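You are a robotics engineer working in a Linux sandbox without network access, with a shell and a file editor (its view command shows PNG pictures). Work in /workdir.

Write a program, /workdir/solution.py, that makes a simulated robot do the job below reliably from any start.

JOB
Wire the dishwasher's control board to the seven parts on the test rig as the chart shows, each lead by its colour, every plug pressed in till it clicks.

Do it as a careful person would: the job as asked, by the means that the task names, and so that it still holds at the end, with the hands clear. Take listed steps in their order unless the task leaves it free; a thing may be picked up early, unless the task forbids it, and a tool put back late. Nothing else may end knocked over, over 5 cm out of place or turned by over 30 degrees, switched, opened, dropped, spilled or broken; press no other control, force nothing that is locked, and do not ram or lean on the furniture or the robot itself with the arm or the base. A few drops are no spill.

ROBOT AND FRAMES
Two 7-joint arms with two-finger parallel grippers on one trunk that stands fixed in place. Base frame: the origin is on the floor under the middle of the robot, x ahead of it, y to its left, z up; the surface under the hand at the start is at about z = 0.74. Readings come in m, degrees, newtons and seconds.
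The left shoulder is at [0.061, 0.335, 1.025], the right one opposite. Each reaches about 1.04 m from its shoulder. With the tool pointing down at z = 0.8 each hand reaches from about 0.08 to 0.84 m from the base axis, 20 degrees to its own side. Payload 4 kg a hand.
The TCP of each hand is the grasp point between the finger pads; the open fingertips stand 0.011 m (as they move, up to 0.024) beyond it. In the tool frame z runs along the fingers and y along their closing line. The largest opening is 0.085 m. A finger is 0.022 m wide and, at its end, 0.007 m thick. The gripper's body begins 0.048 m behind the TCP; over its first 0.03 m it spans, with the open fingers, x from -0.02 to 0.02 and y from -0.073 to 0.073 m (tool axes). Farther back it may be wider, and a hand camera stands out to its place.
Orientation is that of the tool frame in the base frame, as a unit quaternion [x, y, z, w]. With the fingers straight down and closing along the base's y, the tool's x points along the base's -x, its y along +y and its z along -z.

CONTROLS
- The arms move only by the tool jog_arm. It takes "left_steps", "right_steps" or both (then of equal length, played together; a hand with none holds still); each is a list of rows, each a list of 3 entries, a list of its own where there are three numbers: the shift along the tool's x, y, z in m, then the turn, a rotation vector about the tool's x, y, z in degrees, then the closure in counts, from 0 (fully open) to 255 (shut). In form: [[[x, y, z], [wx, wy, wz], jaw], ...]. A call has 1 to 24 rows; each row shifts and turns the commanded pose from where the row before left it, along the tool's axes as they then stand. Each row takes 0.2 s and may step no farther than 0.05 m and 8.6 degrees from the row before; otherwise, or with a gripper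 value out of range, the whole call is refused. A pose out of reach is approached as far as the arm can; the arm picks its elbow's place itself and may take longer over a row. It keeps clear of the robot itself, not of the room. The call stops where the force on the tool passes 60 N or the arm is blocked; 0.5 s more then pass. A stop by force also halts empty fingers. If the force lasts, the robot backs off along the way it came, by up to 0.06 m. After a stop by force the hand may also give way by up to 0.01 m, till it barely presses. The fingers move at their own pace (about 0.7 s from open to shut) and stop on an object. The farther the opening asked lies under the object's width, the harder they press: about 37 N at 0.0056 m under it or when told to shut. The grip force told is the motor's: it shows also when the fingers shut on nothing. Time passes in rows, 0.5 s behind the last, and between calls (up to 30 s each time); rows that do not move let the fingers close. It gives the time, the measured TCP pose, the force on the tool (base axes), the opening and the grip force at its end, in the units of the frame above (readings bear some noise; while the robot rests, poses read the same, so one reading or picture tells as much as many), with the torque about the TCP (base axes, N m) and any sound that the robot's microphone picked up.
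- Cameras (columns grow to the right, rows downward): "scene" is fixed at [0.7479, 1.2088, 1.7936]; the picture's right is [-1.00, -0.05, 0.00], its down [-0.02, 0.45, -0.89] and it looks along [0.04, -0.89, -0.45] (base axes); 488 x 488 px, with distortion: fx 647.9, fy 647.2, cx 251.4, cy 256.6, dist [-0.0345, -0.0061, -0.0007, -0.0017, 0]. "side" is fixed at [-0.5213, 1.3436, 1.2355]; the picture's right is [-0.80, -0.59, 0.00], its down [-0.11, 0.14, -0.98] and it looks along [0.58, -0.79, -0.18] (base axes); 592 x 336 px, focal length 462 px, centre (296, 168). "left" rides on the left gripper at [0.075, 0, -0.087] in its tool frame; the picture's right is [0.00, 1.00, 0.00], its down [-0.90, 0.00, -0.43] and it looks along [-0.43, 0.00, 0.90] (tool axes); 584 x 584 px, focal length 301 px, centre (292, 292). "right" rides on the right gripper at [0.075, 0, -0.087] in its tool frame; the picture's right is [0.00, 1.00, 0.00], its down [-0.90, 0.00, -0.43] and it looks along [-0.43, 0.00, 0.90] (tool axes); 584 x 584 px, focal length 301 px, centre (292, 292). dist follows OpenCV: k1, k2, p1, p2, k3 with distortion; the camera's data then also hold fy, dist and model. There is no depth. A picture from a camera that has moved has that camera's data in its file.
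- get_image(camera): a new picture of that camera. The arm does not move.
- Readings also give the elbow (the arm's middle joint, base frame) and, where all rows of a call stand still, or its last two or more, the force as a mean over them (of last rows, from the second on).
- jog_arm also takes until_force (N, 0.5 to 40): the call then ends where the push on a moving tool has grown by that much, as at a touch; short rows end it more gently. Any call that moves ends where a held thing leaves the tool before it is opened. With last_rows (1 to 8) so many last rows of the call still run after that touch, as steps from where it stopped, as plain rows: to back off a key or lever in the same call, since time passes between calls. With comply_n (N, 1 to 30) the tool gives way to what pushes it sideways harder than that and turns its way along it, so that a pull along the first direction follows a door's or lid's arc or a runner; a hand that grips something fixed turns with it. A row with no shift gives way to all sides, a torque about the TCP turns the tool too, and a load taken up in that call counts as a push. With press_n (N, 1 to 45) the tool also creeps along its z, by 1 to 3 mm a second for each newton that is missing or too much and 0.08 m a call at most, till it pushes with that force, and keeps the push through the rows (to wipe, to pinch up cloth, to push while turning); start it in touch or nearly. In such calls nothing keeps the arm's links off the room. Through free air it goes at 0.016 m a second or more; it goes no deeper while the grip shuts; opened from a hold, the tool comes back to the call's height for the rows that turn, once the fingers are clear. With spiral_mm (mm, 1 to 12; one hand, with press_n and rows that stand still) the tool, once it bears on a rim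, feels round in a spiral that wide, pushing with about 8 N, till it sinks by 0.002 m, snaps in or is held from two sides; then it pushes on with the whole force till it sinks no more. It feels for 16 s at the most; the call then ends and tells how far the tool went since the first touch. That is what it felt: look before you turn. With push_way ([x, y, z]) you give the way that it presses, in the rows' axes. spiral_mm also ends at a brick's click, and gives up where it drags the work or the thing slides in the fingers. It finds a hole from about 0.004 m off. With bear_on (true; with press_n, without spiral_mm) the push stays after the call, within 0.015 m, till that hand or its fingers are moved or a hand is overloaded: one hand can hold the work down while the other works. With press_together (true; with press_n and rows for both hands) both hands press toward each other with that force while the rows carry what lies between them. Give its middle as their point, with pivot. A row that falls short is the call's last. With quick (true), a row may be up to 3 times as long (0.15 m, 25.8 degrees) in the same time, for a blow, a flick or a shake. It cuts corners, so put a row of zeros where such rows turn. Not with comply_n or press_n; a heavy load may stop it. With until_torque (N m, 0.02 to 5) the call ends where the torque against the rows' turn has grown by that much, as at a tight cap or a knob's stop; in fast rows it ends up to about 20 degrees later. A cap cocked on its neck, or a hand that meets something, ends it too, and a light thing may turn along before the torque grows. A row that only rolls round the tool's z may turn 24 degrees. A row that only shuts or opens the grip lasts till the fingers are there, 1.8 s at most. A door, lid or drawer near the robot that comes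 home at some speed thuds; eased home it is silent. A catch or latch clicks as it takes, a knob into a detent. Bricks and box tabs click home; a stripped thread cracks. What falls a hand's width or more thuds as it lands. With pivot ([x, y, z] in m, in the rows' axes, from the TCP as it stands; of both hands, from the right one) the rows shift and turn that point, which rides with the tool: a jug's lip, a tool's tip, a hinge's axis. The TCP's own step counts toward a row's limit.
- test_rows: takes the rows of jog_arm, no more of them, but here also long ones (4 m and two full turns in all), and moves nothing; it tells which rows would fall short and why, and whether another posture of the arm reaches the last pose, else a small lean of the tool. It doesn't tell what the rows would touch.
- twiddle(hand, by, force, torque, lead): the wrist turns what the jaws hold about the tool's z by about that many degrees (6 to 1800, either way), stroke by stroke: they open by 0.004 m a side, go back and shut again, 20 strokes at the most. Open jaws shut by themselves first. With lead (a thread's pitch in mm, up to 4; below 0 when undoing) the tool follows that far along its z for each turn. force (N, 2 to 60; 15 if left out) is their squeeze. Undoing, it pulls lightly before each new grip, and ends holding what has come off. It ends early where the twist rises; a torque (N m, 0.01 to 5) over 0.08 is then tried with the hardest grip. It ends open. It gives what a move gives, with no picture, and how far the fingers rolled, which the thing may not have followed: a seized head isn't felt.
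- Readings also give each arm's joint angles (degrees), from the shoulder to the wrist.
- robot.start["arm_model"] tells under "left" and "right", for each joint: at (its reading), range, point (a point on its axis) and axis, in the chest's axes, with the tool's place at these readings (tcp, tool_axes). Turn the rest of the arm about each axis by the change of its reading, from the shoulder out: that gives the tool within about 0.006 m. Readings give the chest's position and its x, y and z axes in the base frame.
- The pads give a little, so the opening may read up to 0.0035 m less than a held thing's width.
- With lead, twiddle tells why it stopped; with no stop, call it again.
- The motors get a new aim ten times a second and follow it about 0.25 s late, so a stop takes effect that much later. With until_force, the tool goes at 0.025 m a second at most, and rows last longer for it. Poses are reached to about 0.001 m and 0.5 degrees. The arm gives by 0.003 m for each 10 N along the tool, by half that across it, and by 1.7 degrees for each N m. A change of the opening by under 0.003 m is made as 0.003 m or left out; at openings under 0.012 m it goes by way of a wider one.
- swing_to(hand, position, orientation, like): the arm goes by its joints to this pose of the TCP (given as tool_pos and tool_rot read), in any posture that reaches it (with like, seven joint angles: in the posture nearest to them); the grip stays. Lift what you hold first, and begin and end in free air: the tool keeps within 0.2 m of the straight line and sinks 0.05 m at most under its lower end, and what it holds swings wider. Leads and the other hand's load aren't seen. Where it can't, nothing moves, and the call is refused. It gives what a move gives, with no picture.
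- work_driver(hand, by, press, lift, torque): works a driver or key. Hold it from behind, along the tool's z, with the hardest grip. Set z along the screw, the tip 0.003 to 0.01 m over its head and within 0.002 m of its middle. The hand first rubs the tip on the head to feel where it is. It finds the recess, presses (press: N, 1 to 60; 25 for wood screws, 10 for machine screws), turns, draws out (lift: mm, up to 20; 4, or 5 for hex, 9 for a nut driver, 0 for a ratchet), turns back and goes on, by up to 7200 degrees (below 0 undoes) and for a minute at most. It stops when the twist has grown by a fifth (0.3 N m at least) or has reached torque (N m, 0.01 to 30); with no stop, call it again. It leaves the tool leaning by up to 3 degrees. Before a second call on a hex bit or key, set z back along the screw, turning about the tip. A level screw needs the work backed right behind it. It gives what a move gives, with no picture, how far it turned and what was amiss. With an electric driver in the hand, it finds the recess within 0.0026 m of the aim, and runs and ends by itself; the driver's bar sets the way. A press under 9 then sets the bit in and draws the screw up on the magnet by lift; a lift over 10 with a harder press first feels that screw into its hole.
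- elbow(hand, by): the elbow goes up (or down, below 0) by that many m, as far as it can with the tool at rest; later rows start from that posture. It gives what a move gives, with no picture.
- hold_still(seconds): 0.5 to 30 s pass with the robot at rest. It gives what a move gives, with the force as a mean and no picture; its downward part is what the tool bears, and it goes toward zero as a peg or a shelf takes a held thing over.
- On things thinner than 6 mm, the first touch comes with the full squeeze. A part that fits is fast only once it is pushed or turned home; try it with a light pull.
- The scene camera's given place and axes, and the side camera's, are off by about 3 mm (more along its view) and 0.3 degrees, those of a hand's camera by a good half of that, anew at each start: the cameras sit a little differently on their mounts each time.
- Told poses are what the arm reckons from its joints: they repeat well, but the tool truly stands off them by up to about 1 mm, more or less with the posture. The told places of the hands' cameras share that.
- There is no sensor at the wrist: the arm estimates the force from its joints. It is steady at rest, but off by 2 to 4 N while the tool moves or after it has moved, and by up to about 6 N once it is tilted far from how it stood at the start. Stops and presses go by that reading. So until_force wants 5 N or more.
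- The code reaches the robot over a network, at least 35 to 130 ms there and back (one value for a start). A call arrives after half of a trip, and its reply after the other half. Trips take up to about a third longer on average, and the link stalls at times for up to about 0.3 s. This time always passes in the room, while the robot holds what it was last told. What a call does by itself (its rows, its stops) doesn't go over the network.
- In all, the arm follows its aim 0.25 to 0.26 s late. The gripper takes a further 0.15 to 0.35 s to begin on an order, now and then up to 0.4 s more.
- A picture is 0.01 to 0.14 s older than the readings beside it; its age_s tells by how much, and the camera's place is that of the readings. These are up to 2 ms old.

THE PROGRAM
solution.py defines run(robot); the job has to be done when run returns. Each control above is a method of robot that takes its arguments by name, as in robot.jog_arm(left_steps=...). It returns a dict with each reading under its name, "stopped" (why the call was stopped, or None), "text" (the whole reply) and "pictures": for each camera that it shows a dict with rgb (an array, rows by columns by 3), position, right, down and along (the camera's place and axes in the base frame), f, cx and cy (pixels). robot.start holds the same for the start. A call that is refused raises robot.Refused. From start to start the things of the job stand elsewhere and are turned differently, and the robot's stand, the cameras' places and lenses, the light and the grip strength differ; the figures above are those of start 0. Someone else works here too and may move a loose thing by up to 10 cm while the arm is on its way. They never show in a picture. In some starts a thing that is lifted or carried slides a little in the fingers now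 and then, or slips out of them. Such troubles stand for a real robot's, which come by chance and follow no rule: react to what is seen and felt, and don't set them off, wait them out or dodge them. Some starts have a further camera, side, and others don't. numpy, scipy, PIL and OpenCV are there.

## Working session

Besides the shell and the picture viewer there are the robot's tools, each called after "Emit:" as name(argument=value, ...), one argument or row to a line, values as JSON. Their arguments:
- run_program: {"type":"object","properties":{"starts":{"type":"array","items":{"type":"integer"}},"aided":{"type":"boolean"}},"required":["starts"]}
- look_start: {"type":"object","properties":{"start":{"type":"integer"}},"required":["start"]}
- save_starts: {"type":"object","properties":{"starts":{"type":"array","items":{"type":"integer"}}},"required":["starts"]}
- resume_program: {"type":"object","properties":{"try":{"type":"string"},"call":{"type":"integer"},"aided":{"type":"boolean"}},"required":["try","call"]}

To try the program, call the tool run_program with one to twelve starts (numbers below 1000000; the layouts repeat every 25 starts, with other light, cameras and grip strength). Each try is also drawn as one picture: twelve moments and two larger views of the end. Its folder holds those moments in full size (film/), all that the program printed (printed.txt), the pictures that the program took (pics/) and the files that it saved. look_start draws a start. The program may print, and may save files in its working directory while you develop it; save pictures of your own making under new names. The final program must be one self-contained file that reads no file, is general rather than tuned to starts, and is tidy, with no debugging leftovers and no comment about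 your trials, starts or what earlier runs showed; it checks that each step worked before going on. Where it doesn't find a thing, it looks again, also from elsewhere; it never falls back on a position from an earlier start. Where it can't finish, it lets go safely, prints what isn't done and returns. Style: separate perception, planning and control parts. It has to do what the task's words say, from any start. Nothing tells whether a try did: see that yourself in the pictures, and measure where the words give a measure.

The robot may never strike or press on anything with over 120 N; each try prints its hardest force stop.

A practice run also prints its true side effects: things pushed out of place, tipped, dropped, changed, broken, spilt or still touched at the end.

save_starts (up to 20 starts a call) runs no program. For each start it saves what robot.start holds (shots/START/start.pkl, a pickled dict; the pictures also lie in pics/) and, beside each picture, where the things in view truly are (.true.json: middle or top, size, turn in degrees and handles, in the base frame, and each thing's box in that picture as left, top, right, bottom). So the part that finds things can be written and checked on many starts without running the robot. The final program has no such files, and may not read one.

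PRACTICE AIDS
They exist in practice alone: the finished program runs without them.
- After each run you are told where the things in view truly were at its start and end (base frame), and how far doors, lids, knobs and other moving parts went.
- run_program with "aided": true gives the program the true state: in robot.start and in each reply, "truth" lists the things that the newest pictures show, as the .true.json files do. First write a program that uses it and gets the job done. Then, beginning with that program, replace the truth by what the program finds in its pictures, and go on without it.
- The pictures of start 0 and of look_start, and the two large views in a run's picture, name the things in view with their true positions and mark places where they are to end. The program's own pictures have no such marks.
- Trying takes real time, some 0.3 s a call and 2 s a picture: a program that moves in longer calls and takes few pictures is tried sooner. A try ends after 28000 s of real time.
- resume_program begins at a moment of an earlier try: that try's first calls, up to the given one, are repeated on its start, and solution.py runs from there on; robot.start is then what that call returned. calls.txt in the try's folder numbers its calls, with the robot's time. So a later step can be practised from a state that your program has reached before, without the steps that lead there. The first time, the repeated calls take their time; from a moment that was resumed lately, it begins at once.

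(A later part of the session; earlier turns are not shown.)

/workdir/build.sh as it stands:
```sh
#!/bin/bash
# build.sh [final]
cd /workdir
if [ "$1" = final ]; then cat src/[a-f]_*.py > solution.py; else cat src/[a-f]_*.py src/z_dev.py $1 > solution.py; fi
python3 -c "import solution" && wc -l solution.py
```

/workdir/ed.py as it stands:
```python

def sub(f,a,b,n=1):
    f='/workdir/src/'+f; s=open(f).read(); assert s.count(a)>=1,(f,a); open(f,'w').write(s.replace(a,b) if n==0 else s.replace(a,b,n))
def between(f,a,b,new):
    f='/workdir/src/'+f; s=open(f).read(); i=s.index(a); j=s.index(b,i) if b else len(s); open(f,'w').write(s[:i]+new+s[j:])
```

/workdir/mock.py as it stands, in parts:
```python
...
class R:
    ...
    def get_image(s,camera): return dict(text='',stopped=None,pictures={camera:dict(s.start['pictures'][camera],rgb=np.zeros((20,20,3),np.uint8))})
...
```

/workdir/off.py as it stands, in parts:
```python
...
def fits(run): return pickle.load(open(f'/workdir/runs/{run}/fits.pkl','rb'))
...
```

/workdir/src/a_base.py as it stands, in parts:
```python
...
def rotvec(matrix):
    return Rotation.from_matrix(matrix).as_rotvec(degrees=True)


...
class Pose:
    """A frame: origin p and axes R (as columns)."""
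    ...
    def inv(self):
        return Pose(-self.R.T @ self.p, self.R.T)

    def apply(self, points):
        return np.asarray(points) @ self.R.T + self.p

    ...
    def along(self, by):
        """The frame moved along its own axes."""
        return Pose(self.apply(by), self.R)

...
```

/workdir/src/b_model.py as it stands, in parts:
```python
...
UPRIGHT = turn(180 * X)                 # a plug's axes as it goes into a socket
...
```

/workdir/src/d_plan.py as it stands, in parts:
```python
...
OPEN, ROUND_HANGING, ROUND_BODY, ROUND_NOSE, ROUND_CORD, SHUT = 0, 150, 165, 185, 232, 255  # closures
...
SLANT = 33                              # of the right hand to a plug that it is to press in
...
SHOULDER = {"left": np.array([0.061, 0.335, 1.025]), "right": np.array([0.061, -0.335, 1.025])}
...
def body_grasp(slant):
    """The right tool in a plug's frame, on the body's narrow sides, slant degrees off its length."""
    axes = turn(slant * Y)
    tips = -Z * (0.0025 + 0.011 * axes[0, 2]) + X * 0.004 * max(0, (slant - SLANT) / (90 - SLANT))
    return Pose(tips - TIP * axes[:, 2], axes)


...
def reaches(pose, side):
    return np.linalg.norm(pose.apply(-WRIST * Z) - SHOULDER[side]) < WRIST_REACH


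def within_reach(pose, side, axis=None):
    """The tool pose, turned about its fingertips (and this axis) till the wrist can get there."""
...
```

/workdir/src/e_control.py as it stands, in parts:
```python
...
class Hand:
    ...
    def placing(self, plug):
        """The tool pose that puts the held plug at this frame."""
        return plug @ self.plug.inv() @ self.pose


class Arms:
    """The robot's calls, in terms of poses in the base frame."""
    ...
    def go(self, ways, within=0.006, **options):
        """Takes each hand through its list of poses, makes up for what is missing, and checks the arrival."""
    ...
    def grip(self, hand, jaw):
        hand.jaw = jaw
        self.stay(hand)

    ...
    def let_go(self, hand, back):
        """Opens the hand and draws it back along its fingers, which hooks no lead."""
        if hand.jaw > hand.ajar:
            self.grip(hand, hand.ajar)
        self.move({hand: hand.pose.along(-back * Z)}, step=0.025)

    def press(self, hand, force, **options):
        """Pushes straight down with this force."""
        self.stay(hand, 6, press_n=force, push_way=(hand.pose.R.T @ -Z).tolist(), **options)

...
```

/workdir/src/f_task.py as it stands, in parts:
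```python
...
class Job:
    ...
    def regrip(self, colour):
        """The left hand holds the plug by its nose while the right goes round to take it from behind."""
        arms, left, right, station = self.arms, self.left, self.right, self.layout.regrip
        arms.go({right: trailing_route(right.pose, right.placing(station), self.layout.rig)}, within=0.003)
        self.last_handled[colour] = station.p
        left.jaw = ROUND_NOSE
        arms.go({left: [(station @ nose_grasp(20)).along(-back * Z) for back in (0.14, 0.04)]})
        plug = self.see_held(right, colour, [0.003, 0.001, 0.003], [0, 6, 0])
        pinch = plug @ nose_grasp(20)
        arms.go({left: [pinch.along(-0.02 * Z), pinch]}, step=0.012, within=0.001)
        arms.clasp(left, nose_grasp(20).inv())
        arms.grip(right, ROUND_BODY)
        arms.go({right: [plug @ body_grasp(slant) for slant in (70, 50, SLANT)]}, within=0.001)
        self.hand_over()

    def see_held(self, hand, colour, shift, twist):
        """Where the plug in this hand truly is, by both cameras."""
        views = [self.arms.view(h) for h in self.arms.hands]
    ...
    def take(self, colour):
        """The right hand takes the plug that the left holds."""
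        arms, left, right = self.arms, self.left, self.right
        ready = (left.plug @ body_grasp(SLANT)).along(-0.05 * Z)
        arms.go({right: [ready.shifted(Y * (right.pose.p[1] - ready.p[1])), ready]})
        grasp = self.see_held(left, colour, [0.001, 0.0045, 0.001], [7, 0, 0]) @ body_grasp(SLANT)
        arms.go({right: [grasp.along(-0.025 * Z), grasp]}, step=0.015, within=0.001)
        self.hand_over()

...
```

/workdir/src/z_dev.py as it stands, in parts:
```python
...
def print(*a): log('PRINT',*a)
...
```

```bash
cd /workdir; cat src/c_percept.py; cat src/z_dev.py
```

```text
# ======================================================================================
# Perception
# ======================================================================================

def search(score, spread, rounds=9, count=160):
    """Cross-entropy search round zero for the offset that scores best: (offset, score)."""
    rng = np.random.default_rng(0)
    spread = np.array(spread, float)
    elite = np.zeros((1, len(spread)))
    tries = rng.standard_normal((6 * count, len(spread)))
    for _ in range(rounds):
        tries = np.vstack([tries, elite[:3]])
        elite = tries[np.argsort(-score(tries * spread))[:count // 8]]
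        covariance = 1.4 * np.atleast_2d(np.cov(elite.T)) + 1e-7 * np.eye(len(spread))
        tries = rng.multivariate_normal(elite.mean(0), covariance, count)
    best = elite.mean(0) * spread
    return best, float(score(best[None])[0])


def sample(image, uv):
    """The image between its pixels; zero outside it."""
    flat = uv.reshape(len(uv), -1, 2).astype(np.float32)
    return cv2.remap(image, flat, None, cv2.INTER_LINEAR).reshape(uv.shape[:-1] + image.shape[2:])


def ramp(value, low, high):
    return np.clip((value - low) / (high - low), 0, 1)


def camera_offset(pictures):
    """Where a hand camera truly sits, in its told axes, from the outline of the open gripper."""
    brightest = np.max([p["rgb"].max(2) for p in pictures], axis=0)
    grey = cv2.GaussianBlur(np.minimum(brightest, 130).astype(np.float32), (0, 0), 0.7)
    ends = [np.c_[OUTLINE[:, i:i + 2] / OUTLINE_FOCAL, np.ones(len(OUTLINE))] * OUTLINE[:, [4 + i // 2]] for i in (0, 2)]
    points = np.linspace(*ends, 8, axis=1).reshape(-1, 3)
    outward = np.repeat(unit(OUTLINE[:, 2:4] - OUTLINE[:, :2])[:, ::-1] * [1.2, -1.2], 8, axis=0)
    points, outward = np.vstack([points, points * [-1, 1, 1]]), np.vstack([outward, outward * [-1, 1]])
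    middle = np.array([pictures[0]["cx"], pictures[0]["cy"]]) - 0.5

    def score(offsets):
        q = points - offsets[:, None]
        uv = middle + pictures[0]["f"] * q[..., :2] / q[..., 2:]
        return (sample(grey, uv + outward) - sample(grey, uv - outward)).mean(1)

    offset, contrast = search(score, [0.0015, 0.0015, 0.0025], count=240)
    return offset if contrast > 25 else np.zeros(3)


def white_balance(means):
    """The gains that undo a camera's colour cast and brighten a dim one, from its pictures' mean colours."""
    mean = np.mean(means, axis=0)
    return ROOM_COLOUR * max(mean[1], LEAST_BRIGHTNESS) / mean


class View:
    """A hand camera's balanced picture, its true place, and how far off the grippers are in it."""

    def __init__(self, picture, offset, gains, grippers):
        axes = np.array([picture["right"], picture["down"], picture["along"]]).T
        self.camera = Pose(picture["position"], axes).along(offset)
        self.f, self.middle = picture["f"], np.array([picture["cx"], picture["cy"]]) - 0.5
        self.rgb = cv2.GaussianBlur(np.float32(np.minimum(picture["rgb"] * gains / 255, 1)), (0, 0), 0.6)
        self.hue, self.saturation, self.value = cv2.split(cv2.cvtColor(self.rgb, cv2.COLOR_RGB2HSV))
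        self.gripper_depth = self._depth_of(grippers)

    def project(self, points):
        q = (points - self.camera.p) @ self.camera.R
        return self.middle + self.f * q[..., :2] / np.maximum(q[..., 2:], 0.01)

    def depth(self, point):
        return (point - self.camera.p) @ self.camera.R[:, 2]

    def _depth_of(self, grippers):
        height, width = self.value.shape
        u, v = np.meshgrid(np.arange(0, width, 2) + 0.5, np.arange(0, height, 2) + 0.5)
        rays = np.stack([(u - self.middle[0]) / self.f, (v - self.middle[1]) / self.f, np.ones_like(u)])
        depth = np.full(u.shape, 9, np.float32)
        for pose, gap in grippers:
            eye = pose.inv() @ self.camera
            slowness = (1 / (np.tensordot(eye.R, rays, 1) + 1e-12)).astype(np.float32)
            for middle, half in gripper_boxes(gap):
                a, b = (np.float32(middle + s * half - eye.p)[:, None, None] * slowness for s in (-1, 1))
                enter, leave = np.minimum(a, b).max(0), np.maximum(a, b).min(0)
                depth = np.where((enter < leave) & (enter > 0), np.minimum(depth, enter), depth)
        return cv2.resize(depth, (width, height), interpolation=cv2.INTER_NEAREST)

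    def clear(self, depth=5.0, margin=2):
        """1 where no gripper stands nearer than this depth."""
        return cv2.erode(np.float32(self.gripper_depth > depth), np.ones((2 * margin + 1,) * 2))

    def coloured(self, colour, depth):
        """How much each pixel looks like a lead of this colour at about this depth, 0 to 1."""
        if colour == "black":
            around = cv2.medianBlur(np.uint8(self.value * 255), 2 * int(0.03 * self.f / max(depth, 0.1)) + 1) / np.float32(255)
            dark = np.maximum(ramp(self.value / (around + 0.01), 0.92, 0.62), ramp(self.value, 0.24, 0.14))
            return dark * ramp(self.value, 0.55, 0.4) * ramp(self.saturation * self.value, 0.14, 0.08)
        hue, tolerance, least = HUES[colour]
        off = np.abs((self.hue - hue + 180) % 360 - 180)
        return (ramp(off, 1.3 * tolerance, 0.7 * tolerance) * ramp(self.saturation, least - 0.08, least + 0.1)
                * ramp(self.saturation * self.value, 0.05, 0.13))

    def pale(self):
        """How much each pixel looks like a plug's white nose."""
        return ramp(self.saturation, 0.45, 0.3) * ramp(self.value, 0.15, 0.4)


class Plan:
    """A grid over the table, to look at pictures from straight above (rows along x, columns along y)."""

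    def __init__(self, cell, height, low=(0.45, -1.0), high=(1.0, 0.25)):
        self.cell = cell
        x, y = np.meshgrid(*(np.arange(a, b, cell) for a, b in zip(low, high)), indexing="ij")
        self.points = np.dstack([x, y, np.full_like(x, height)])

    def of(self, view, image):
        return sample(image, view.project(self.points))

    def mean(self, image, offsets, yaw=0.0):
        """For every cell, the image's mean at these offsets from it, turned by yaw."""
        shifts = np.rint(np.array(offsets)[:, :2] @ turn(Z * yaw)[:2, :2].T / self.cell).astype(int)
        return sum(np.roll(image, -shift, (0, 1)) for shift in shifts) / len(shifts)


def grid(xs, ys):
    """All pairs of these millimetre values, in metres."""
    return [(x / 1000, y / 1000) for x in xs for y in ys]


# ---- the rig

OPEN_MOUTH = 0.38                       # the least contrast of a socket with nothing in it


def spot_rig(view, names):
    """The rig's rough pose: where the most dark mouths in bright frames fall on these sockets."""
    plan = Plan(0.0015, RIG_HEIGHT - 0.003)
    grey = plan.of(view, view.value)
    frame = np.min([plan.mean(grey, grid([s * 6], (-4.5, 0, 4.5))) for s in (-1, 1)]
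                   + [plan.mean(grey, grid((-3, 0, 3), [s * 9])) for s in (-1, 1)], axis=0)
    mouths = ramp((frame - plan.mean(grey, grid((-1.5, 1.5), (-3, 0, 3)))) / (frame + 0.1), 0.05, 0.4)
    mouths = cv2.GaussianBlur(cv2.dilate(mouths, np.ones((2, 2))), (0, 0), 0.8)
    best = (-1.0, None)
    for yaw in np.arange(-30, 30.1, 1.0):
        votes = plan.mean(mouths, [SOCKETS[name] for name in names], yaw)
        if votes.max() > best[0]:
            x, y, _ = plan.points[np.unravel_index(votes.argmax(), votes.shape)]
            best = (votes.max(), Pose([x, y, RIG_HEIGHT], turn(Z * yaw)))
    return best[1]


def mouth_contrast(views, middles, axes):
    """How dark the sockets' mouths are against their frames: (tries, sockets), the best of the views' mean."""
    rim = np.array([[s, t] for s in (-1, 1) for t in (-0.6, 0, 0.6)] + [[t, s] for s in (-1, 1) for t in (-0.5, 0.5)])
    across = np.trunc(rim)
    rings = np.array([rim * SLOT + across * gap for gap in (-0.0020, -0.0008, 0.0008, 0.0020)])
    points = middles[:, :, None, None] + np.einsum("nij,rkj->nrki", axes[:, :, :2], rings)[:, None]
    total = weight = 0
    for view, image in views:
        grey, clear = np.moveaxis(sample(image, view.project(points)), -1, 0)
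        inner, outer = grey[:, :, :2].mean(2), grey[:, :, 2:].mean(2)
        seen = clear.min(2)
        total = total + (seen * (outer - inner) / (outer + 0.1)).mean(-1)
        weight = weight + seen.mean(-1)
    return total / np.maximum(weight, 1)


def fit_rig(views, rig, names, spread):
    """The rig's pose refined on these sockets (spread: x, y, z, yaw), and each one's contrast."""
    views = [(view, np.dstack([view.value, view.clear()])) for view in views]
    places = np.array([SOCKETS[name] for name in names])

    def contrast(offsets):
        axes = turn(offsets[:, 3:] * Z) @ rig.R
        middles = rig.p + offsets[:, None, :3] + places @ axes.transpose(0, 2, 1)
        return mouth_contrast(views, middles, axes)

    offset, _ = search(lambda o: contrast(o).sum(1) - 0.1 * ((o / spread) ** 2).sum(1), spread, rounds=8, count=100)
    return Pose(rig.p + offset[:3], turn(offset[3] * Z) @ rig.R), contrast(offset[None])[0]


# ---- plugs

def box_edges(box):
    """A box's twelve edges: points along each, and the outward axes of its two faces."""
    middle, half = box
    points, faces = [], []
    for k in range(3):
        along, a, b = np.roll(np.eye(3), -k, axis=0)
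        for s, t in ((-1, -1), (-1, 1), (1, -1), (1, 1)):
            points.append([middle + half * (s * a + t * b + f * along) for f in (-0.75, -0.25, 0.25, 0.75)])
            faces.append([s * a, t * b])
    return np.array(points), np.array(faces)


class PlugEvidence:
    """Tells how well a plug of one colour, at given poses, matches one view."""

    EDGES = [box_edges(BODY), box_edges(NOSE)]
    CORD = np.array([[0, 0, z] for z in (-0.027, -0.031, -0.035)])

    def __init__(self, view, colour, near):
        self.view, self.spill = view, 0.5 if colour == "black" else 0.85
        clear = view.clear() if colour == "black" else view.clear(view.depth(near) - 0.004, 1)
        self.images = [np.dstack([view.rgb, view.coloured(colour, view.depth(near))]), np.dstack([view.rgb, view.pale()])]
        self.clear = [clear, view.clear(view.depth(near), 0)]

    def outline(self, part, p, R):
        """The mean contrast along the outline of the body (0) or the nose (1)."""
        points, faces = self.EDGES[part]
        eye = np.einsum("nij,ni->nj", R, self.view.camera.p - p)
        facing = np.einsum("efj,nej->nef", faces, eye[:, None] - points[:, 0]) > 0
        edges = np.argsort(facing[..., 0] == facing[..., 1], axis=1, kind="stable")[:, :6]
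        on_outline = np.take_along_axis(facing[..., 0] != facing[..., 1], edges, 1)
        uv = self.view.project(p[:, None, None] + points[edges] @ R.transpose(0, 2, 1)[:, None])
        along = uv[:, :, -1] - uv[:, :, 0]
        length = np.linalg.norm(along, axis=-1) * on_outline
        centre = self.view.project(p + R @ (BODY, NOSE)[part][0])
        outward = unit(along[..., ::-1] * [1, -1] + 1e-9)
        outward = (outward * np.sign((outward * (uv[:, :, 0] - centre[:, None])).sum(-1))[..., None])[:, :, None]
        scale = self.view.f / self.view.depth(p[0])
        total = 0
        for step in (1.0, max(1.8, 0.0016 * scale)):
            inner, outer = (sample(self.images[part], uv + s * step * outward) for s in (-1, 1))
            jump = np.abs(inner[..., :3] - outer[..., :3]).max(-1)
            match = inner[..., 3] * (0.1 + jump / (jump + 0.1))
            if part == 0:
                match = match * (1 - self.spill * outer[..., 3]) - 0.25 * (1 - inner[..., 3])
            total = total + (match * sample(self.clear[part], uv)).mean(-1)
        return (total * length).sum(1) / (2 * length.sum(1) + 1e-9)

    def __call__(self, p, R):
        uv = self.view.project(p[:, None] + self.CORD @ R.transpose(0, 2, 1))
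        cord = (sample(self.images[0], uv)[..., 3] * sample(self.clear[0], uv)).mean(1)
        return self.outline(0, p, R) + 0.4 * self.outline(1, p, R) + 0.12 * cord


def fit_plug(views, colour, guess, shift, twist, stiffness=0.01):
    """The pose near the guess that matches the views best, and the match (about 1 in clear sight).

    shift and twist tell how far it may lie off along and about the guess's own axes."""
    evidence = [PlugEvidence(view, colour, guess.apply(BODY[0])) for view in views]
    spread = np.r_[shift, twist] + 1e-6

    def poses(offsets):
        R = guess.R @ turn(offsets[:, 3:])
        return guess.apply(BODY[0] + offsets[:, :3]) - R @ BODY[0], R

    def match(offsets):
        return np.mean([e(*poses(offsets)) for e in evidence], axis=0)

    offset, _ = search(lambda o: match(o) - stiffness * ((o / spread) ** 2).sum(1), spread, rounds=10)
    p, R = poses(offset[None])
    return Pose(p[0], R[0]), float(match(offset[None])[0])


def lying(place, yaw):
    """The frame of a plug that lies flat, its nose towards yaw."""
    nose = turn(Z * yaw) @ X
    return Pose(place, np.array([-Z, np.cross(nose, -Z), nose]).T)


def spot_plugs(view, colour, height, allowed, count=3):
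    """Rough poses of what looks most like lying plugs of this colour, where allowed(points) holds."""
    plan = Plan(0.002, height, low=(0.5, -0.96), high=(0.94, 0.2))
    clear = view.clear()
    body = plan.of(view, cv2.GaussianBlur(view.coloured(colour, view.camera.p[2] - height) * clear, (0, 0), 0.7))
    bright = plan.of(view, view.value * view.pale())
    least_nose = 0.0 if colour == "black" else 0.3
    responses = []
    yaws = np.arange(0, 360, 10)
    for yaw in yaws:
        def stands_out(image, inner, *around):
            return plan.mean(image, inner, yaw) - np.max([plan.mean(image, a, yaw) for a in around], axis=0)

        block = stands_out(body, grid((-8, 0, 8), (-5, 5)), *(grid((-8, 0, 8), [y]) for y in (-15, 15)))
        cord = stands_out(body, grid((-20, -26, -32), [0]), *(grid((-20, -26, -32), [y]) for y in (-8, 8)))
        nose = stands_out(bright, grid([17], (-2, 2)), *(grid([x], [y]) for x, y in ((17, -12), (17, 12), (29, 0), (4, 0))))
        responses.append(ramp(block, -0.1, 1) * (0.2 + ramp(cord, 0, 1)) * (least_nose + ramp(nose, 0.03, 0.3)))
    best = np.max(responses, axis=0) * allowed(plan.points)
    found = []
    while len(found) < count and best.max() > 0.03:
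        cell = np.unravel_index(best.argmax(), best.shape)
        middle = plan.points[cell]
        found.append(lying(middle, yaws[np.argmax([r[cell] for r in responses])]).along(-BODY[0]))
        best[np.linalg.norm(plan.points - middle, axis=-1) < 0.02] = 0
    return found


def lying_plugs(view, colour, height, allowed):
    """The plugs of this colour that lie at this height where allowed(points) holds."""
    black = colour == "black"
    fits = [fit_plug([view], colour, guess, [0, 0.002, 0.002], [8, 0, 0])
            for guess in spot_plugs(view, colour, height, allowed, 6 if black else 3)]
    least = max([0.72 if black else 0.48] + [0.75 * match for _, match in fits])
    return [plug for plug, match in fits if match >= least]


def spot_in_space(views, colour, middle, reach, count):
    """The places, within this reach of the middle, where all the views show a lump of this colour."""
    points = middle + np.stack(np.meshgrid(*(np.arange(-r, r, 0.004) for r in reach), indexing="ij"), -1)
    votes = 1.0
    for view in views:
        scale = view.f / view.depth(middle)
        seen = view.coloured(colour, view.depth(middle)) * view.clear()
        lumps = cv2.GaussianBlur(seen, (0, 0), 0.0035 * scale) - 0.7 * cv2.GaussianBlur(seen, (0, 0), 0.012 * scale)
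        votes = votes * np.maximum(sample(lumps, view.project(points)), 0)
    found = []
    while len(found) < count and votes.max() > 0.15 ** len(views):
        found.append(points[np.unravel_index(votes.argmax(), votes.shape)])
        votes[np.linalg.norm(points - found[-1], axis=-1) < 0.018] = 0
    return found


def hanging_plug(views, colour, expected):
    """The plug that hangs by its cord somewhere about this place, however it is turned; or None."""
    middle = expected - BODY[0]
    places = [middle] + spot_in_space(views, colour, middle, (0.13, 0.09, 0.08), 6 if colour == "black" else 2)
    fits = [fit_plug(views, colour, Pose(place, turn(yaw * Z) @ UPRIGHT).along(-BODY[0]), [0.003] * 3, [16, 16, 20])
            for place in places for yaw in (0, -60, 60)]
    plug, match = fit_plug(views, colour, max(fits, key=lambda fit: fit[1])[0], [0.0015] * 3, [6, 6, 10])
    return plug if match > 0.5 else None


def shows_plug(view, colour, seat):
    """Whether the view shows this colour where a plug in this seat has its body, and no open mouth there."""
    clear = view.clear()
    uv = view.project(seat.apply([[0, y, z] for y in (-0.004, 0.004) for z in (-0.01, -0.015, -0.02)]))[None]
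    body = (sample(view.coloured(colour, view.depth(seat.p)), uv) * sample(clear, uv)).mean()
    mouth = mouth_contrast([(view, np.dstack([view.value, clear]))], seat.p[None, None], seat.R[None])
    return body > 0.5 and mouth[0, 0] < 1.2 * OPEN_MOUTH


def follow_rig(view, rig, seated):
    """The rig's pose now, from its free sockets; seated tells the colours in the others."""
    free = [name for name in SOCKETS if name not in seated]
    clear = view.clear()

    def in_sight(pose, names):
        return [name for name in names if sample(clear, view.project(pose.apply([[SOCKETS[name]]]))).all()]

    def refined(pose):
        mouths, names = 0, in_sight(pose, free)
        if names:
            fitted, contrast = fit_rig([view], pose, names, [0.003, 0.003, 1e-6, 0.6 if len(names) > 3 else 1e-6])
            if np.median(contrast) > OPEN_MOUTH:
                pose, mouths = fitted, sum(contrast > OPEN_MOUTH)
        plugs = sum(shows_plug(view, colour, pose @ Pose(SOCKETS[name], UPRIGHT)) for name, colour in seated.items())
        return mouths + plugs, pose

    found = [refined(rig)]
    if free and found[0][0] <= len(in_sight(rig, SOCKETS)) / 2:
        rough = spot_rig(view, free)
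        agreeing, pose = refined(rough.shifted(Z * (rig.p[2] - rough.p[2])))
        found.append((agreeing - 2, pose))
    return max(found, key=lambda fit: fit[0])[1]


# ---- development logging (not part of the final program)
import pickle, builtins, traceback, time as _time
np.set_printoptions(precision=3, suppress=True, linewidth=250)
_LOG=[None]; _S={'n':0,'step':'','colour':'','truth':None,'rep':None,'calls':0,'t0':0}
def log(*a):
    if _LOG[0] is None: _LOG[0]=open('log.txt','w')
    builtins.print(*a,file=_LOG[0],flush=True)
def print(*a): log('PRINT',*a)
def snd(rep): return ' | '.join([l for l in rep['text'].split('\n') if l and l!='taken' and not l.startswith(('left_','right_','chest','time_s','head','left joints','right joints'))])[:300]
def _mm(v): return (np.asarray(v)*1e3).round(1)
_call=Arms.call
def _c(s,control,**k):
    _S['calls']+=1; _S['arms']=s
    r=_call(s,control,**k)
    if 'time_s' in r and 'left_tool_pos' in r: _S['rep']=r
    if control=='get_image':
        _S['n']+=1; _S['truth']=r.get('truth')
        d={k:v for k,v in (_S['rep'] or s.robot.start).items() if k.startswith(('left_','right_','time'))}
        d.update(truth=r.get('truth'),off={h.side:h.camera_offset for h in s.hands},held={h.side:None if h.held is None else (h.held.p,h.held.R) for h in s.hands},step=_S['step'],colour=_S['colour'])
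        d['pictures']={k:dict(v,rgb=cv2.imencode('.png',v['rgb'])[1]) for k,v in r['pictures'].items()}
        pickle.dump(d,open('p%03d.pkl'%_S['n'],'wb')); tx=''
        T=[t for t in _S['truth'] or [] if t['name']==_S['colour']+' harness plug']
        for h in s.hands:
            if h.held and T:
                e=min((np.array(t['centre'])-h.plug.apply([0,0,-.0072]) for t in T),key=np.linalg.norm)
                if np.linalg.norm(e)<.03: tx+=' inhand %s %s'%(h.side[0],_mm(h.plug.R.T@e))
        log('   pic',_S['n'],k['camera'][0],tx,snd(r) if 'heard' in r['text'] else '')
    else:
        for h in s.hands:
            if h.side+'_steps' in k or k.get('hand')==h.side:
                opts={x:k[x] for x in k if x in('press_n','spiral_mm','until_force')}; opts={'swing_to':'SWING' if 'like' in k else 'SWING ANY','elbow':'ELBOW'}.get(control,opts)
                log('   mv',h.side[0],h.jaw,opts or '',_mm(h.pose.p),'q',np.array(r[h.side+'_joint angles']).astype(int),'f',np.array(r[h.side+'_wrist_force']).round(),'gap',h.gap,'plug %s'%_mm(h.plug.p) if h.held and 'press_n' in k else '','t',r['time_s'],'c',_S['calls'],snd(r))
    return r
Arms.call=_c
_view=Arms.view
def _v(s,*a,**k):
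    v=_view(s,*a,**k); v.n=_S['n']; return v
Arms.view=_v
_fit_plug=fit_plug; _FITS=[]
def fit_plug(views,colour,guess,*a,**k):
    P,m=_fit_plug(views,colour,guess,*a,**k)
    T=[t for t in _S['truth'] or [] if t['name']==colour+' harness plug']; tx=''
    if T:
        t=min(T,key=lambda t:np.linalg.norm(P.apply([0,0,-.0072])-t['centre'])); tx='vs truth %s tilt %s yaw %s'%(_mm(P.apply([0,0,-.0072])-t['centre']),t.get('tilt'),t.get('yaw'))
    D=guess.inv()@P
    if (m>0.4 or _S['step']!='pick') and not (_S['step']=='catch' and a[1][0]>10): log('   fit',[v.n for v in views],'%.2f'%m,_mm(P.p),'d',_mm(D.p),rotvec(D.R).round(0),'rv %s'%rotvec(facing_left(P).R@UPRIGHT.T).round(0) if _S['step']=='catch' else '',tx)
    _FITS.append(dict(step=_S['step'],colour=colour,views=[v.n for v in views],guess=(guess.p,guess.R),fit=(P.p,P.R),m=m,args=(a,k))); pickle.dump(_FITS,open('fits.pkl','wb'))
    return P,m
_fit_rig=fit_rig
def fit_rig(views,rig,names,*a,**k):
    r,c=_fit_rig(views,rig,names,*a,**k); log('   rig',_mm(r.p),'d',_mm(r.p-rig.p),rotvec(r.R)[2].round(2),c.round(1)); return r,c
def _step(name):
    f=getattr(Job,name)
    def g(self,*a,**k):
        _S['step']=name
        if a and isinstance(a[0],str) and a[0] in CHART: _S['colour']=a[0]
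        log('==',name,*[x for x in a if isinstance(x,str)],'| t',_S['rep'] and _S['rep']['time_s'],'call',_S['calls'],'wall',int(_time.time()-_S['t0']))
        if hasattr(self,'layout'): pickle.dump(dict(seated=self.seated,rig=(self.layout.rig.p,self.layout.rig.R),last=self.last_handled,hands={h.side:(h.jaw,h.camera_offset,h.held and (h.held.p,h.held.R)) for h in self.arms.hands}),open('s%04d.pkl'%_S['calls'],'wb'))
        try: return f(self,*a,**k)
        except Trouble as e: log('!! TROUBLE',name,e); raise
    setattr(Job,name,g)
for _n in 'prepare pick regrip catch carry plug_in take unplug grasp_in press_home lift straighten_ inspect recover put_down'.split():
    if hasattr(Job,_n): _step(_n)
_run=run
def run(robot):
    _S['t0']=_time.time()
    try: _run(robot)
    except Exception: log(traceback.format_exc()); builtins.print(traceback.format_exc()[-200:])
    log('END wall',int(_time.time()-_S['t0']))
```

```bash
cd /workdir; cat sm.py; cat mock.py; cat inj.py; cat mkinj.py; ls runs/027* -d; ls -d runs/027/* | head -20
```

```text
import sys,re
ab=dict(prepare='',pick='P',regrip='G',catch='C',carry='',plug_in='I',take='T',unplug='U',grasp_in='s',press_home='H',lift='L',inspect='.',recover='r',put_down='D')
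lim=int(sys.argv[2])
for s in sys.argv[3:]:
    out=''; col=None; c=0
    for l in open(f'/workdir/runs/{sys.argv[1]}_start{s}/log.txt'):
        m=re.search(r' c (\d+)',l)
        if m: c=int(m[1])
        if l.startswith('=='):
            w=l.split()
            if w[2] in 'purple orange green yellow blue red black'.split() and w[2]!=col: col=w[2]; out+=' '+col[:3]+':'
            out+=ab.get(w[1],w[1][:2])
        elif l.startswith('##'): out+='#'
        elif l.startswith('PRINT'):
            t=re.sub(r'PRINT (\w+ lead: )?|stopped in row \d+ |; the commanded.*| hand|the ','',l.strip()); out+='[%d %s]'%(c,t[:38])
        elif 'heard' in l and (h:=re.findall(r'heard: ([^|\n]*)',l)[0].strip())!='snap': out+='{%d %s}'%(c,h)
        elif "'press_n': 36" in l: out+='~'
        elif 'spiral_mm' in l: out+='@'
        elif 'SWING' in l and col: out+='w' if 'mv r' in l else 'W'
        elif 'ELBOW' in l: out+='e'
        if 'leant' in l: out+='!LEANT!'
        if l.startswith('Traceback'): out+=' CRASH'
    print(s,out[:lim],'\n')
# kinematic smoke test: python3 mock.py N  (random misses, drops, failed looks)
import sys,os,random,numpy as np
sys.path.insert(0,'/workdir'); import solution as S
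from tools import *
from scipy.spatial.transform import Rotation as Ro
os.makedirs('/tmp/mock',exist_ok=True); os.chdir('/tmp/mock')
class R:
    class Refused(Exception): pass
    def __init__(s,seed,p):
        s.start=st(0); s.r=random.Random(seed); s.p=p; s.t=0; s.low=9
        s.P={h:S.Pose(s.start[h+'_tool_pos'],Ro.from_quat(s.start[h+'_tool_rot']).as_matrix()) for h in('left','right')}; s.g={'left':.085,'right':.085}; s.j={'left':0,'right':0}
    def rep(s,stop=None,text=''):
        d=dict(stopped=stop,text=text,time_s=round(s.t,1))
        for h in s.P: d.update({h+'_tool_pos':s.P[h].p,h+'_tool_rot':Ro.from_matrix(s.P[h].R).as_quat(),h+'_finger_gap':s.g[h],h+'_wrist_force':[0,0,0],h+'_elbow':[0,0,s.r.choice([1.1]*30+[.9])],h+'_joint angles':[s.r.choice([0,0,90])]*7})
        return d
    def swing_to(s,hand,position,orientation,like=None): s.P[hand]=S.Pose(position,Ro.from_quat(orientation).as_matrix()); return s.rep()
    def elbow(s,hand,by): return s.rep()
    def get_image(s,camera): return dict(text='',stopped=None,pictures={camera:dict(s.start['pictures'][camera],rgb=np.zeros((20,20,3),np.uint8))})
    def jog_arm(s,left_steps=None,right_steps=None,**k):
        stop=None; text=''
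        assert not(left_steps and right_steps) or len(left_steps)==len(right_steps)
        for h,rows in(('left',left_steps),('right',right_steps)):
            if rows is None: continue
            assert 0<len(rows)<=24; s.t+=.2*len(rows)+.6
            for a,w,j in rows:
                assert np.linalg.norm(a)<=.05 and np.linalg.norm(w)<=8.6
                s.P[h]=s.P[h]@S.Pose(a,S.turn(w))
                if j!=s.j[h]: s.j[h]=j; s.g[h]=(0 if s.r.random()<s.p*2 else .006 if h=='left' else .0168) if j==255 else .085*(1-j/255)
                s.low=min(s.low,s.P[h].apply([0,0,.0245])[2])
            if s.j[h]==255 and s.g[h]>0 and s.r.random()<s.p/3: s.g[h]=0; stop='the held thing left the tool'
            if k.get('press_n')==12: s.P[h]=s.P[h].shifted([0,0,-s.r.choice([.004,.01,.01])])
            if k.get('press_n',0)>20 and s.r.random()>s.p*4: text='heard: snap'
        if s.r.random()<s.p/20: stop='blocked'
        return s.rep(stop,text)
class V:
    n=0
    def __init__(s,*a): pass
rig=S.Pose([.58,-.39,.78])
S.View=V; S.camera_offset=lambda p:np.zeros(3); S.spot_rig=lambda *a:rig; S.fit_rig=lambda *a:(rig,np.ones(14)); S.follow_rig=lambda v,r,*a,**k:r
def fp(v,c,g,*a,**k): return g,1.0
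S.fit_plug=fp
for seed in range(int(sys.argv[1])):
    r=R(seed,[0,.03,.1][min(seed,1+seed%2)])
    S.shows_plug=lambda *a:r.r.random()>r.p*3
    S.lying_plugs=lambda v,c,*a,**k:[] if r.r.random()<r.p*3 else [S.lying([.68,-.1,.75],-90) if c in'yellow green purple orange' else S.lying([.68,-.66,.75],90)]
    S.hanging_plug=lambda v,c,g,*a:None if r.r.random()<r.p*2 else S.Pose(g+[r.r.choice([0,0,.04]),0,0],S.turn([r.r.choice([0,0,35,-35]),r.r.choice([0,30]),r.r.choice([10,20,-60])])@S.UPRIGHT)
    out=[]; S.print=lambda *a:out.append(a[0])
    (getattr(S,'_run',S.run))(r); 
    print(seed,'t',int(r.t),'low %.3f'%r.low,'troubles',sum('lead:' in o for o in out),[o[:40] for o in out if 'lead:' not in o][:2])


# ---- dev: forced drops, to exercise the recoveries. (colour, step, nth entry into the step, nth jog in it, hand)
_PLANS=PLANS_HERE
_I={'plan':[],'entry':{},'jog':0}
def _count(name):
    f=getattr(Job,name)
    def g(self,*a,**k):
        col=a[0] if a and a[0] in CHART else _S['colour']
        _I['entry'][col,name]=_I['entry'].get((col,name),0)+1; _I['jog']=0
        return f(self,*a,**k)
    setattr(Job,name,g)
for _n in 'pick regrip catch carry plug_in take unplug'.split(): _count(_n)
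_move=Arms.move
def _m(s,*a,**k):
    _move(s,*a,**k); _I['jog']+=1
    for it in list(_I['plan']):
        c,st,n,j,side=it
        if (c,st,n,j)==(_S['colour'],_S['step'],_I['entry'].get((c,st)),_I['jog']):
            _I['plan'].remove(it); log('## FORCED DROP',it)
            for h in s.hands:
                if h.side[0] in side: s.grip(h,120); s.stay(h,3); s.grip(h,SHUT)
            raise Trouble('forced drop')
Arms.move=_m
_regrip=Job.regrip
def _rg(self,colour):
    for it in list(_I['plan']):
        if it[:2]==(colour,'slip'):
            _I['plan'].remove(it); log('## FORCED SLIP',it); s=self.arms; h=s.right
            _move(s,{h:raised(h.pose,h.pose.p[2]+it[3]/1000)})
            s.grip(h,140); s.stay(h,2); s.grip(h,SHUT)
            raise Trouble('forced drop')
    return _regrip(self,colour)
Job.regrip=_rg
_press=Arms.press
def _p(s,hand,force,**k):
    for it in _I['plan']:
        if it[0]==_S['colour'] and it[1]=='weak' and (_S['step']!='press_home' or it[2]>0):
            if _S['step']=='press_home' and force==2: _I['plan'][_I['plan'].index(it)]=(it[0],'done',0,0,0)
            force=min(force,12)
    _press(s,hand,force,**k)
Arms.press=_p
_run2=run
def run(robot):
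    _I['plan']=list(_PLANS.get(int(round(robot.start['right_tool_pos'][1]*-1e4)),[]))
    _run2(robot)
import sys
from tools import *
def mk(plans):
    P={int(round(st(i)['right_tool_pos'][1]*-1e4)):v for i,v in plans.items()}
    open('inj_now.py','w').write(open('inj.py').read().replace('PLANS_HERE',repr(P)))
runs/027_start23
runs/027_start68
runs/027_start85
runs/027_start88
runs/027_start91
runs/027_start92
runs/027_start93
runs/027_start95ls: cannot access 'runs/027/*': No such file or directory
```

```bash
cd /workdir; awk '/^== plug_in yellow J2/{p=1} p{print; n++} n>22{exit}' runs/027_start92/log.txt | cut -c1-230; echo; awk '/^== pick red/{p=1} p{print; n++} n>48{exit}' runs/027_start88/log.txt | cut -c1-230
```

```text
== plug_in yellow J2 | t 408.9 call 294 wall 817
   mv r 255  [ 576.  -307.4  840.6] q [ -19   34  -29  123  118   17 -112] f [1. 0. 1.] gap 0.0173  t 411.8 c 295 
   mv r 255  [ 577.6 -306.8  823. ] q [ -21   39  -33  123  124   22 -117] f [ 1. -1.  1.] gap 0.0173  t 412.8 c 296 
   mv r 255 {'press_n': 12} [ 577.7 -307.2  819.1] q [ -22   40  -34  124  126   24 -118] f [-3. -2. 13.] gap 0.0173 plug [ 591.3 -306.5  790.2] t 414.6 c 297 
   mv r 255 {'press_n': 25} [ 577.2 -307.5  818.7] q [ -24   41  -36  125  129   26 -120] f [-2. -2. 24.] gap 0.0169 plug [ 591.3 -306.8  790. ] t 416.4 c 298 
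   mv r 255 {'press_n': 2} [ 576.  -307.3  818.7] q [ -23   40  -35  124  126   24 -118] f [5. 0. 2.] gap 0.0169 plug [ 589.5 -306.6  789.7] t 418.1 c 299 
   mv r 255  [ 576.  -307.7  839.7] q [ -20   35  -31  123  118   18 -112] f [-0. -1.  0.] gap 0.0169  t 418.9 c 300 
   mv r 255  [ 576.3 -307.2  822.1] q [ -22   39  -34  123  123   22 -115] f [-0. -0.  2.] gap 0.0169  t 420.0 c 301 
   mv r 255 {'press_n': 12} [ 575.9 -307.   816.5] q [ -23   41  -36  124  126   25 -117] f [-3.  1. 12.] gap 0.0169 plug [ 589.4 -306.2  787.6] t 421.8 c 302 
   mv r 255 {'press_n': 25, 'spiral_mm': 4} [ 572.6 -307.6  809.5] q [ -31   50  -46  131  143   42 -128] f [ 1. -0.  1.] gap 0.0169 plug [ 589.7 -306.3  782.5] t 433.9 c 303 the right tool went since the first touch: [-0.0034, -0
   mv r 255 {'press_n': 25} [ 572.3 -307.4  809.1] q [ -31   51  -46  132  144   45 -128] f [-3. -0. 24.] gap 0.0169 plug [ 589.9 -306.2  782.5] t 435.7 c 304 
   mv r 255 {'press_n': 2} [ 572.8 -307.6  809.3] q [ -31   50  -46  131  143   43 -127] f [5. 1. 2.] gap 0.0169 plug [ 590.  -306.3  782.4] t 437.5 c 305 heard: snap
   mv r 165  [ 570.8 -307.7  808.3] q [ -31   50  -46  131  142   42 -127] f [2. 1. 2.] gap 0.0295  t 438.7 c 306 
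   mv r 165  [ 499.9 -313.4  892.2] q [ -40   29  -54  140  134   30 -128] f [ 2. -0.  2.] gap 0.0295  t 441.0 c 307 
== inspect | t 441.0 call 307 wall 898
   mv r 165  [ 499.7 -313.1  959.1] q [ -41   10  -46  134  112    6 -109] f [-0.  1.  1.] gap 0.0295  t 442.9 c 308 
   mv r 165  [ 549.5 -399.2  960.2] q [   6   13   22  120  136  -19 -127] f [ 1.  1. -0.] gap 0.0295  t 446.2 c 309 
   mv r 165  [ 549.5 -399.9  937.4] q [   2   16   18  122  129  -15 -120] f [2. 2. 2.] gap 0.0295  t 447.0 c 310 
   pic 48 r  
   rig [ 594.9 -397.6  780.7] d [-0.4  0.3  0. ] 3.04 [0.6 0.6 0.6 0.5 0.5 0.5]
   mv r 165  [ 549.6 -400.2 1050.6] q [  21    6   37  110  159  -34 -151] f [ 2.  3. -1.] gap 0.0295  t 448.6 c 312 
   mv r 165 SWING [ 579.8 -390.3 1050.4] q [-14  23 -10  78   3  69   4] f [ 1. -0.  0.] gap 0.0295  t 458.0 c 313 
== pick blue | t 458.0 call 313 wall 912

== pick red | t 537.5 call 378 wall 1036
   fit [2] 0.89 [ 683.1 -665.8  750.4] d [-0.  -3.2  0.5] [ 5. -0. -0.]  vs truth [-0.4  1.1  0.4] tilt 90 yaw -81.0
   fit [2] 0.95 [ 720.7 -661.7  750.4] d [-0.  -3.2  2.6] [ 5.  0. -0.]  vs truth [-0.6  1.1  0.4] tilt 90 yaw -85.0
   mv r 165  [ 530.  -366.7  959.5] q [-27  12 -24 122   8  13  -1] f [-1.  1. -1.] gap 0.03  t 539.7 c 379 
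   mv r 165  [ 647.2 -659.3  959.8] q [-28  57   6  29  -5  92 -54] f [ 0. -0. -0.] gap 0.03  t 543.1 c 380 
   mv r 165  [ 682.8 -678.4  832.3] q [-28  69   6  25  -5  84 -54] f [-1. -0. -0.] gap 0.03  t 545.3 c 381 
   pic 62 r  
   fit [62] 0.96 [ 721.8 -663.1  750.4] d [ 0.   2.2 -0.5] [-5. -0. -0.]  vs truth [ 0.5 -0.3  0.4] tilt 90 yaw -85.0
   fit [62] 0.95 [ 683.9 -667.   750.4] d [-0.   2.1 -0.4] [-6.  0.  0.]  vs truth [ 0.6 -0.2  0.4] tilt 90 yaw -81.0
   mv r 165  [ 684.8 -679.1  797. ] q [-28  72   6  26  -5  80 -53] f [-0.  1.  1.] gap 0.03  t 546.9 c 383 
   mv r 165 {'until_force': 12} [ 684.2 -680.1  769.6] q [-28  73   6  28  -5  77 -52] f [0. 0. 0.] gap 0.03  t 548.7 c 384 
   mv r 255  [ 684.9 -680.6  771.4] q [-28  72   5  29  -6  76 -52] f [1. 0. 3.] gap 0.0172  t 549.9 c 385 
   mv r 255  [ 683.7 -680.8  799.3] q [-28  71   6  27  -6  80 -52] f [-0.  0.  0.] gap 0.0168  t 551.2 c 386 
== regrip red | t 551.2 call 386 wall 1054
   mv r 255  [ 666.2 -670.3  900.9] q [-28  62   6  28  -5  87 -52] f [ 0.  0. -1.] gap 0.0172  t 552.4 c 387 
   mv r 255  [ 666.1 -672.3 1211. ] q [-40  40 -11  26  -9  86  -5] f [ 0.  0. -1.] gap 0.0168  t 554.6 c 388 
   mv r 255  [ 598.7 -127.6 1208.1] q [ 16  16 -18  66  23  70 -72] f [-0.  1.  0.] gap 0.0168  t 558.0 c 389 
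   mv r 255  [ 599.2 -128.5 1120.5] q [  34   10   -3  115   95   33 -114] f [-1.  1. -2.] gap 0.0172  t 560.4 c 390 
   mv l 185  [ 579.3   16.5 1038.8] q [-10  62 -21  99  82 -86 -45] f [ 4.  3. -2.] gap 0.0227  t 563.0 c 391 
   mv l 185  [ 593.7  -78.8 1069.5] q [ -1  60 -24  94  73 -79 -47] f [3. 4. 0.] gap 0.0227  t 564.9 c 392 
   pic 63 l  inhand r [ 4.5 -0.1  1.7] 
   pic 64 r  inhand r [ 4.5 -0.1  1.7] 
   fit [63, 64] 0.52 [ 612.8 -128.  1097.3] d [ 3.3 -0.1  1.5] [ -0. -12.  -0.]  vs truth [ 0.3  0.  -0.1] tilt 40 yaw -1.0
   mv l 185  [ 595.9  -96.7 1076.2] q [  0  58 -27  97  68 -73 -55] f [ 2.  4. -0.] gap 0.0227  t 566.4 c 395 
   mv l 185  [ 601.  -116.5 1082.4] q [  1  58 -27  95  66 -72 -55] f [ 4.  5. -2.] gap 0.0227  t 567.5 c 396 
   mv l 185  [ 599.9 -115.4 1080.4] q [  1  58 -27  95  66 -72 -55] f [ 4.  6. -1.] gap 0.0227  t 568.3 c 397 
   mv l 255  [ 599.2 -115.7 1081.2] q [  1  58 -27  95  67 -71 -56] f [ 3.  5. -2.] gap 0.006  t 569.7 c 398 
   mv r 165  [ 599.4 -128.2 1120.3] q [  34   10   -3  115   95   33 -114] f [-0.  2. -1.] gap 0.03  t 570.9 c 399 
   mv r 165  [ 610.6 -127.7 1126.7] q [ 11  19 -23  78  26  59 -40] f [-1.  1. -1.] gap 0.03  t 573.1 c 400 
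   mv r 165  [ 614.6 -128.6 1129.3] q [ 12  34 -23  47  18  90 -28] f [ 0.  0. -0.] gap 0.03  t 574.3 c 401 
   mv r 165  [ 618.8 -129.7 1128.1] q [ 20  49   7  14  -7 117 -18] f [ 1.  1. -1.] gap 0.03  t 576.4 c 402 right hand out of reach, approached as far as the arm can: row 3 (row 3: joint 6 at its end (1 is at the shoulder); short 
   mv r 165  [ 618.  -129.5 1126.6] q [ 19  48   1  15  -1 116 -19] f [ 0.  0. -0.] gap 0.03  t 577.4 c 403 right hand out of reach, approached as far as the arm can: row 1 (row 1: joint 6 at its end (1 is at the shoulder); short 
   mv r 165  [ 617.3 -130.6 1126.8] q [ 19  48   0  15  -1 117 -19] f [ 0.  1. -0.] gap 0.03  t 578.3 c 404 right hand out of reach, approached as far as the arm can: row 1 (row 1: joint 6 at its end (1 is at the shoulder); short 
!! TROUBLE regrip a pose is out of reach
PRINT red lead: a pose is out of reach
== recover | t 578.3 call 404 wall 1114
   mv r 165  [ 616.7 -129.5 1129.7] q [ 19  49   0  14  -2 118 -19] f [ 0.  1. -0.] gap 0.03  t 579.1 c 405 right hand out of reach, approached as far as the arm can: row 1 (row 1: joint 6 at its end (1 is at the shoulder); short 
== take red | t 579.1 call 405 wall 1115
   mv r 165  [ 616.  -130.5 1130.8] q [ 19  49   0  14  -2 118 -19] f [ 0.  1. -0.] gap 0.03  t 580.0 c 406 right hand out of reach, approached as far as the arm can: row 1 (row 1: joint 6 at its end (1 is at the shoulder); short 
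   mv r 165  [ 615.6 -130.4 1131.8] q [ 19  49   0  13  -2 118 -19] f [ 1.  1. -0.] gap 0.03  t 580.8 c 407 right hand out of reach, approached as far as the arm can: row 1 (row 1: joint 6 at its end (1 is at the shoulder); short 
   mv r 165  [ 615.6 -130.4 1131.6] q [ 19  49   0  13  -2 118 -19] f [ 0.  1. -0.] gap 0.03  t 581.6 c 408 right hand out of reach, approached as far as the arm can: row 1 (row 1: joint 6 at its end (1 is at the shoulder); short 
   mv r 165  [ 615.  -131.2 1132.7] q [ 19  49   0  14  -1 118 -19] f [ 0.  2. -0.] gap 0.03  t 582.5 c 409 right hand out of reach, approached as far as the arm can: row 1 (row 1: joint 6 at its end (1 is at the shoulder); short 
!! TROUBLE take a pose is out of reach
PRINT red lead: a pose is out of reach
== recover | t 582.5 call 409 wall 1120
   mv r 165  [ 614.4 -131.2 1136.2] q [ 19  48   0  15  -1 117 -19] f [ 1.  1. -0.] gap 0.03  t 583.5 c 410 right hand out of reach, approached as far as the arm can: row 1 (row 1: joint 6 at its end (1 is at the shoulder); short 
== take red | t 583.5 call 410 wall 1121
   mv r 165  [ 614.5 -131.1 1137.1] q [ 19  48   0  14  -1 117 -19] f [0. 1. 0.] gap 0.03  t 584.3 c 411 right hand out of reach, approached as far as the arm can: row 1 (row 1: joint 6 at its end (1 is at the shoulder); short by 
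   mv r 165  [ 614.4 -131.1 1137. ] q [ 19  48   0  14  -1 117 -19] f [0. 1. 0.] gap 0.03  t 585.1 c 412 right hand out of reach, approached as far as the arm can: row 1 (row 1: joint 6 at its end (1 is at the shoulder); short by 
```

```bash
cd /workdir; cat > t12.py <<'E'
import glob,pickle,numpy as np,solution as S
A=[]
for f in glob.glob('runs/02[03457]_start*/fits.pkl')+glob.glob('runs/019_start*/fits.pkl'):
    for d in pickle.load(open(f,'rb')):
        if d['step']=='regrip':
            G,P=S.Pose(*d['guess']),S.Pose(*d['fit']); D=G.inv()@P
            g=P@S.body_grasp(S.SLANT)
            A.append([S.rotvec(D.R)[1],np.linalg.norm(D.p)*1e3,d['m'],np.linalg.norm(g.apply(-S.WRIST*S.Z)-S.SHOULDER['right'])])
A=np.array(A); print(len(A)); print(np.percentile(A,[0,1,5,50,95,99,100],axis=0).round(3)); print((abs(A[:,0])>5).sum(),(A[:,3]>.712).sum(), np.sort(A[:,3])[-8:].round(3))
E
python3 t12.py; sed -n 303,308p runs/027_start92/calls.txt | cut -c1-150
```

```text
386
[[-12.067   0.266   0.152   0.677]
 [ -6.27    0.361   0.235   0.68 ]
 [ -3.082   0.621   0.315   0.686]
 [ -0.733   1.629   0.506   0.696]
 [  0.525   3.624   0.645   0.709]
 [  1.137   4.51    0.671   0.723]
 [  2.083   5.314   0.704   0.749]]
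6 12 [0.717 0.718 0.719 0.722 0.726 0.732 0.733 0.749]
303 433.9 s jog_arm
304 435.7 s jog_arm
305 437.5 s jog_arm
306 438.7 s jog_arm
307 441.0 s jog_arm
308 442.9 s jog_arm
```

```bash
cd /workdir; rm -rf old/src027; cp -r src old/src027; cat > patch28.py <<'E'
from ed import *
sub('f_task.py','''        arms.grip(right, ROUND_BODY)
        arms.go({right: [plug @ body_grasp(slant) for slant in (70, 50, SLANT)]}, within=0.001)
''','''        arms.grip(right, ROUND_BODY)
        if not reaches(plug @ body_grasp(SLANT), "right"):
            arms.go({left: [left.placing(station)]}, within=0.001)
            plug = left.plug
        arms.go({right: [plug @ body_grasp(slant) for slant in (70, 50, SLANT)]}, within=0.001)
''')
sub('f_task.py','''        ready = (left.plug @ body_grasp(SLANT)).along(-0.05 * Z)
        arms.go({right: [ready.shifted''','''        behind = body_grasp(SLANT).along(-0.05 * Z)
        if not reaches(left.plug @ behind, "right"):
            arms.go({left: [within_reach(left.placing(Pose(left.plug.p, UPRIGHT)), "left", Z)]})
        ready = left.plug @ behind
        arms.go({right: [ready.shifted''')
E
python3 patch28.py; cat > res_late.py <<'E'


def run(robot):
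    arms=Arms(robot); r=arms.right; r.jaw=SHUT; arms.left.jaw=ROUND_NOSE
    def tr(tag):
        rep=robot.get_image(camera='right')
        builtins.print(tag,[np.round(t['centre'],4).tolist() for t in rep['truth'] if t['name'].startswith('yellow harness plug')],r.pose.p.round(4))
    tr('before')
    arms.press(r,25,comply_n=3); tr('pressed')
    arms.press(r,2); tr('unloaded')
    arms.let_go(r,0.11); tr('free')
E
./build.sh res_late.py
```

```text
1233 solution.py
```

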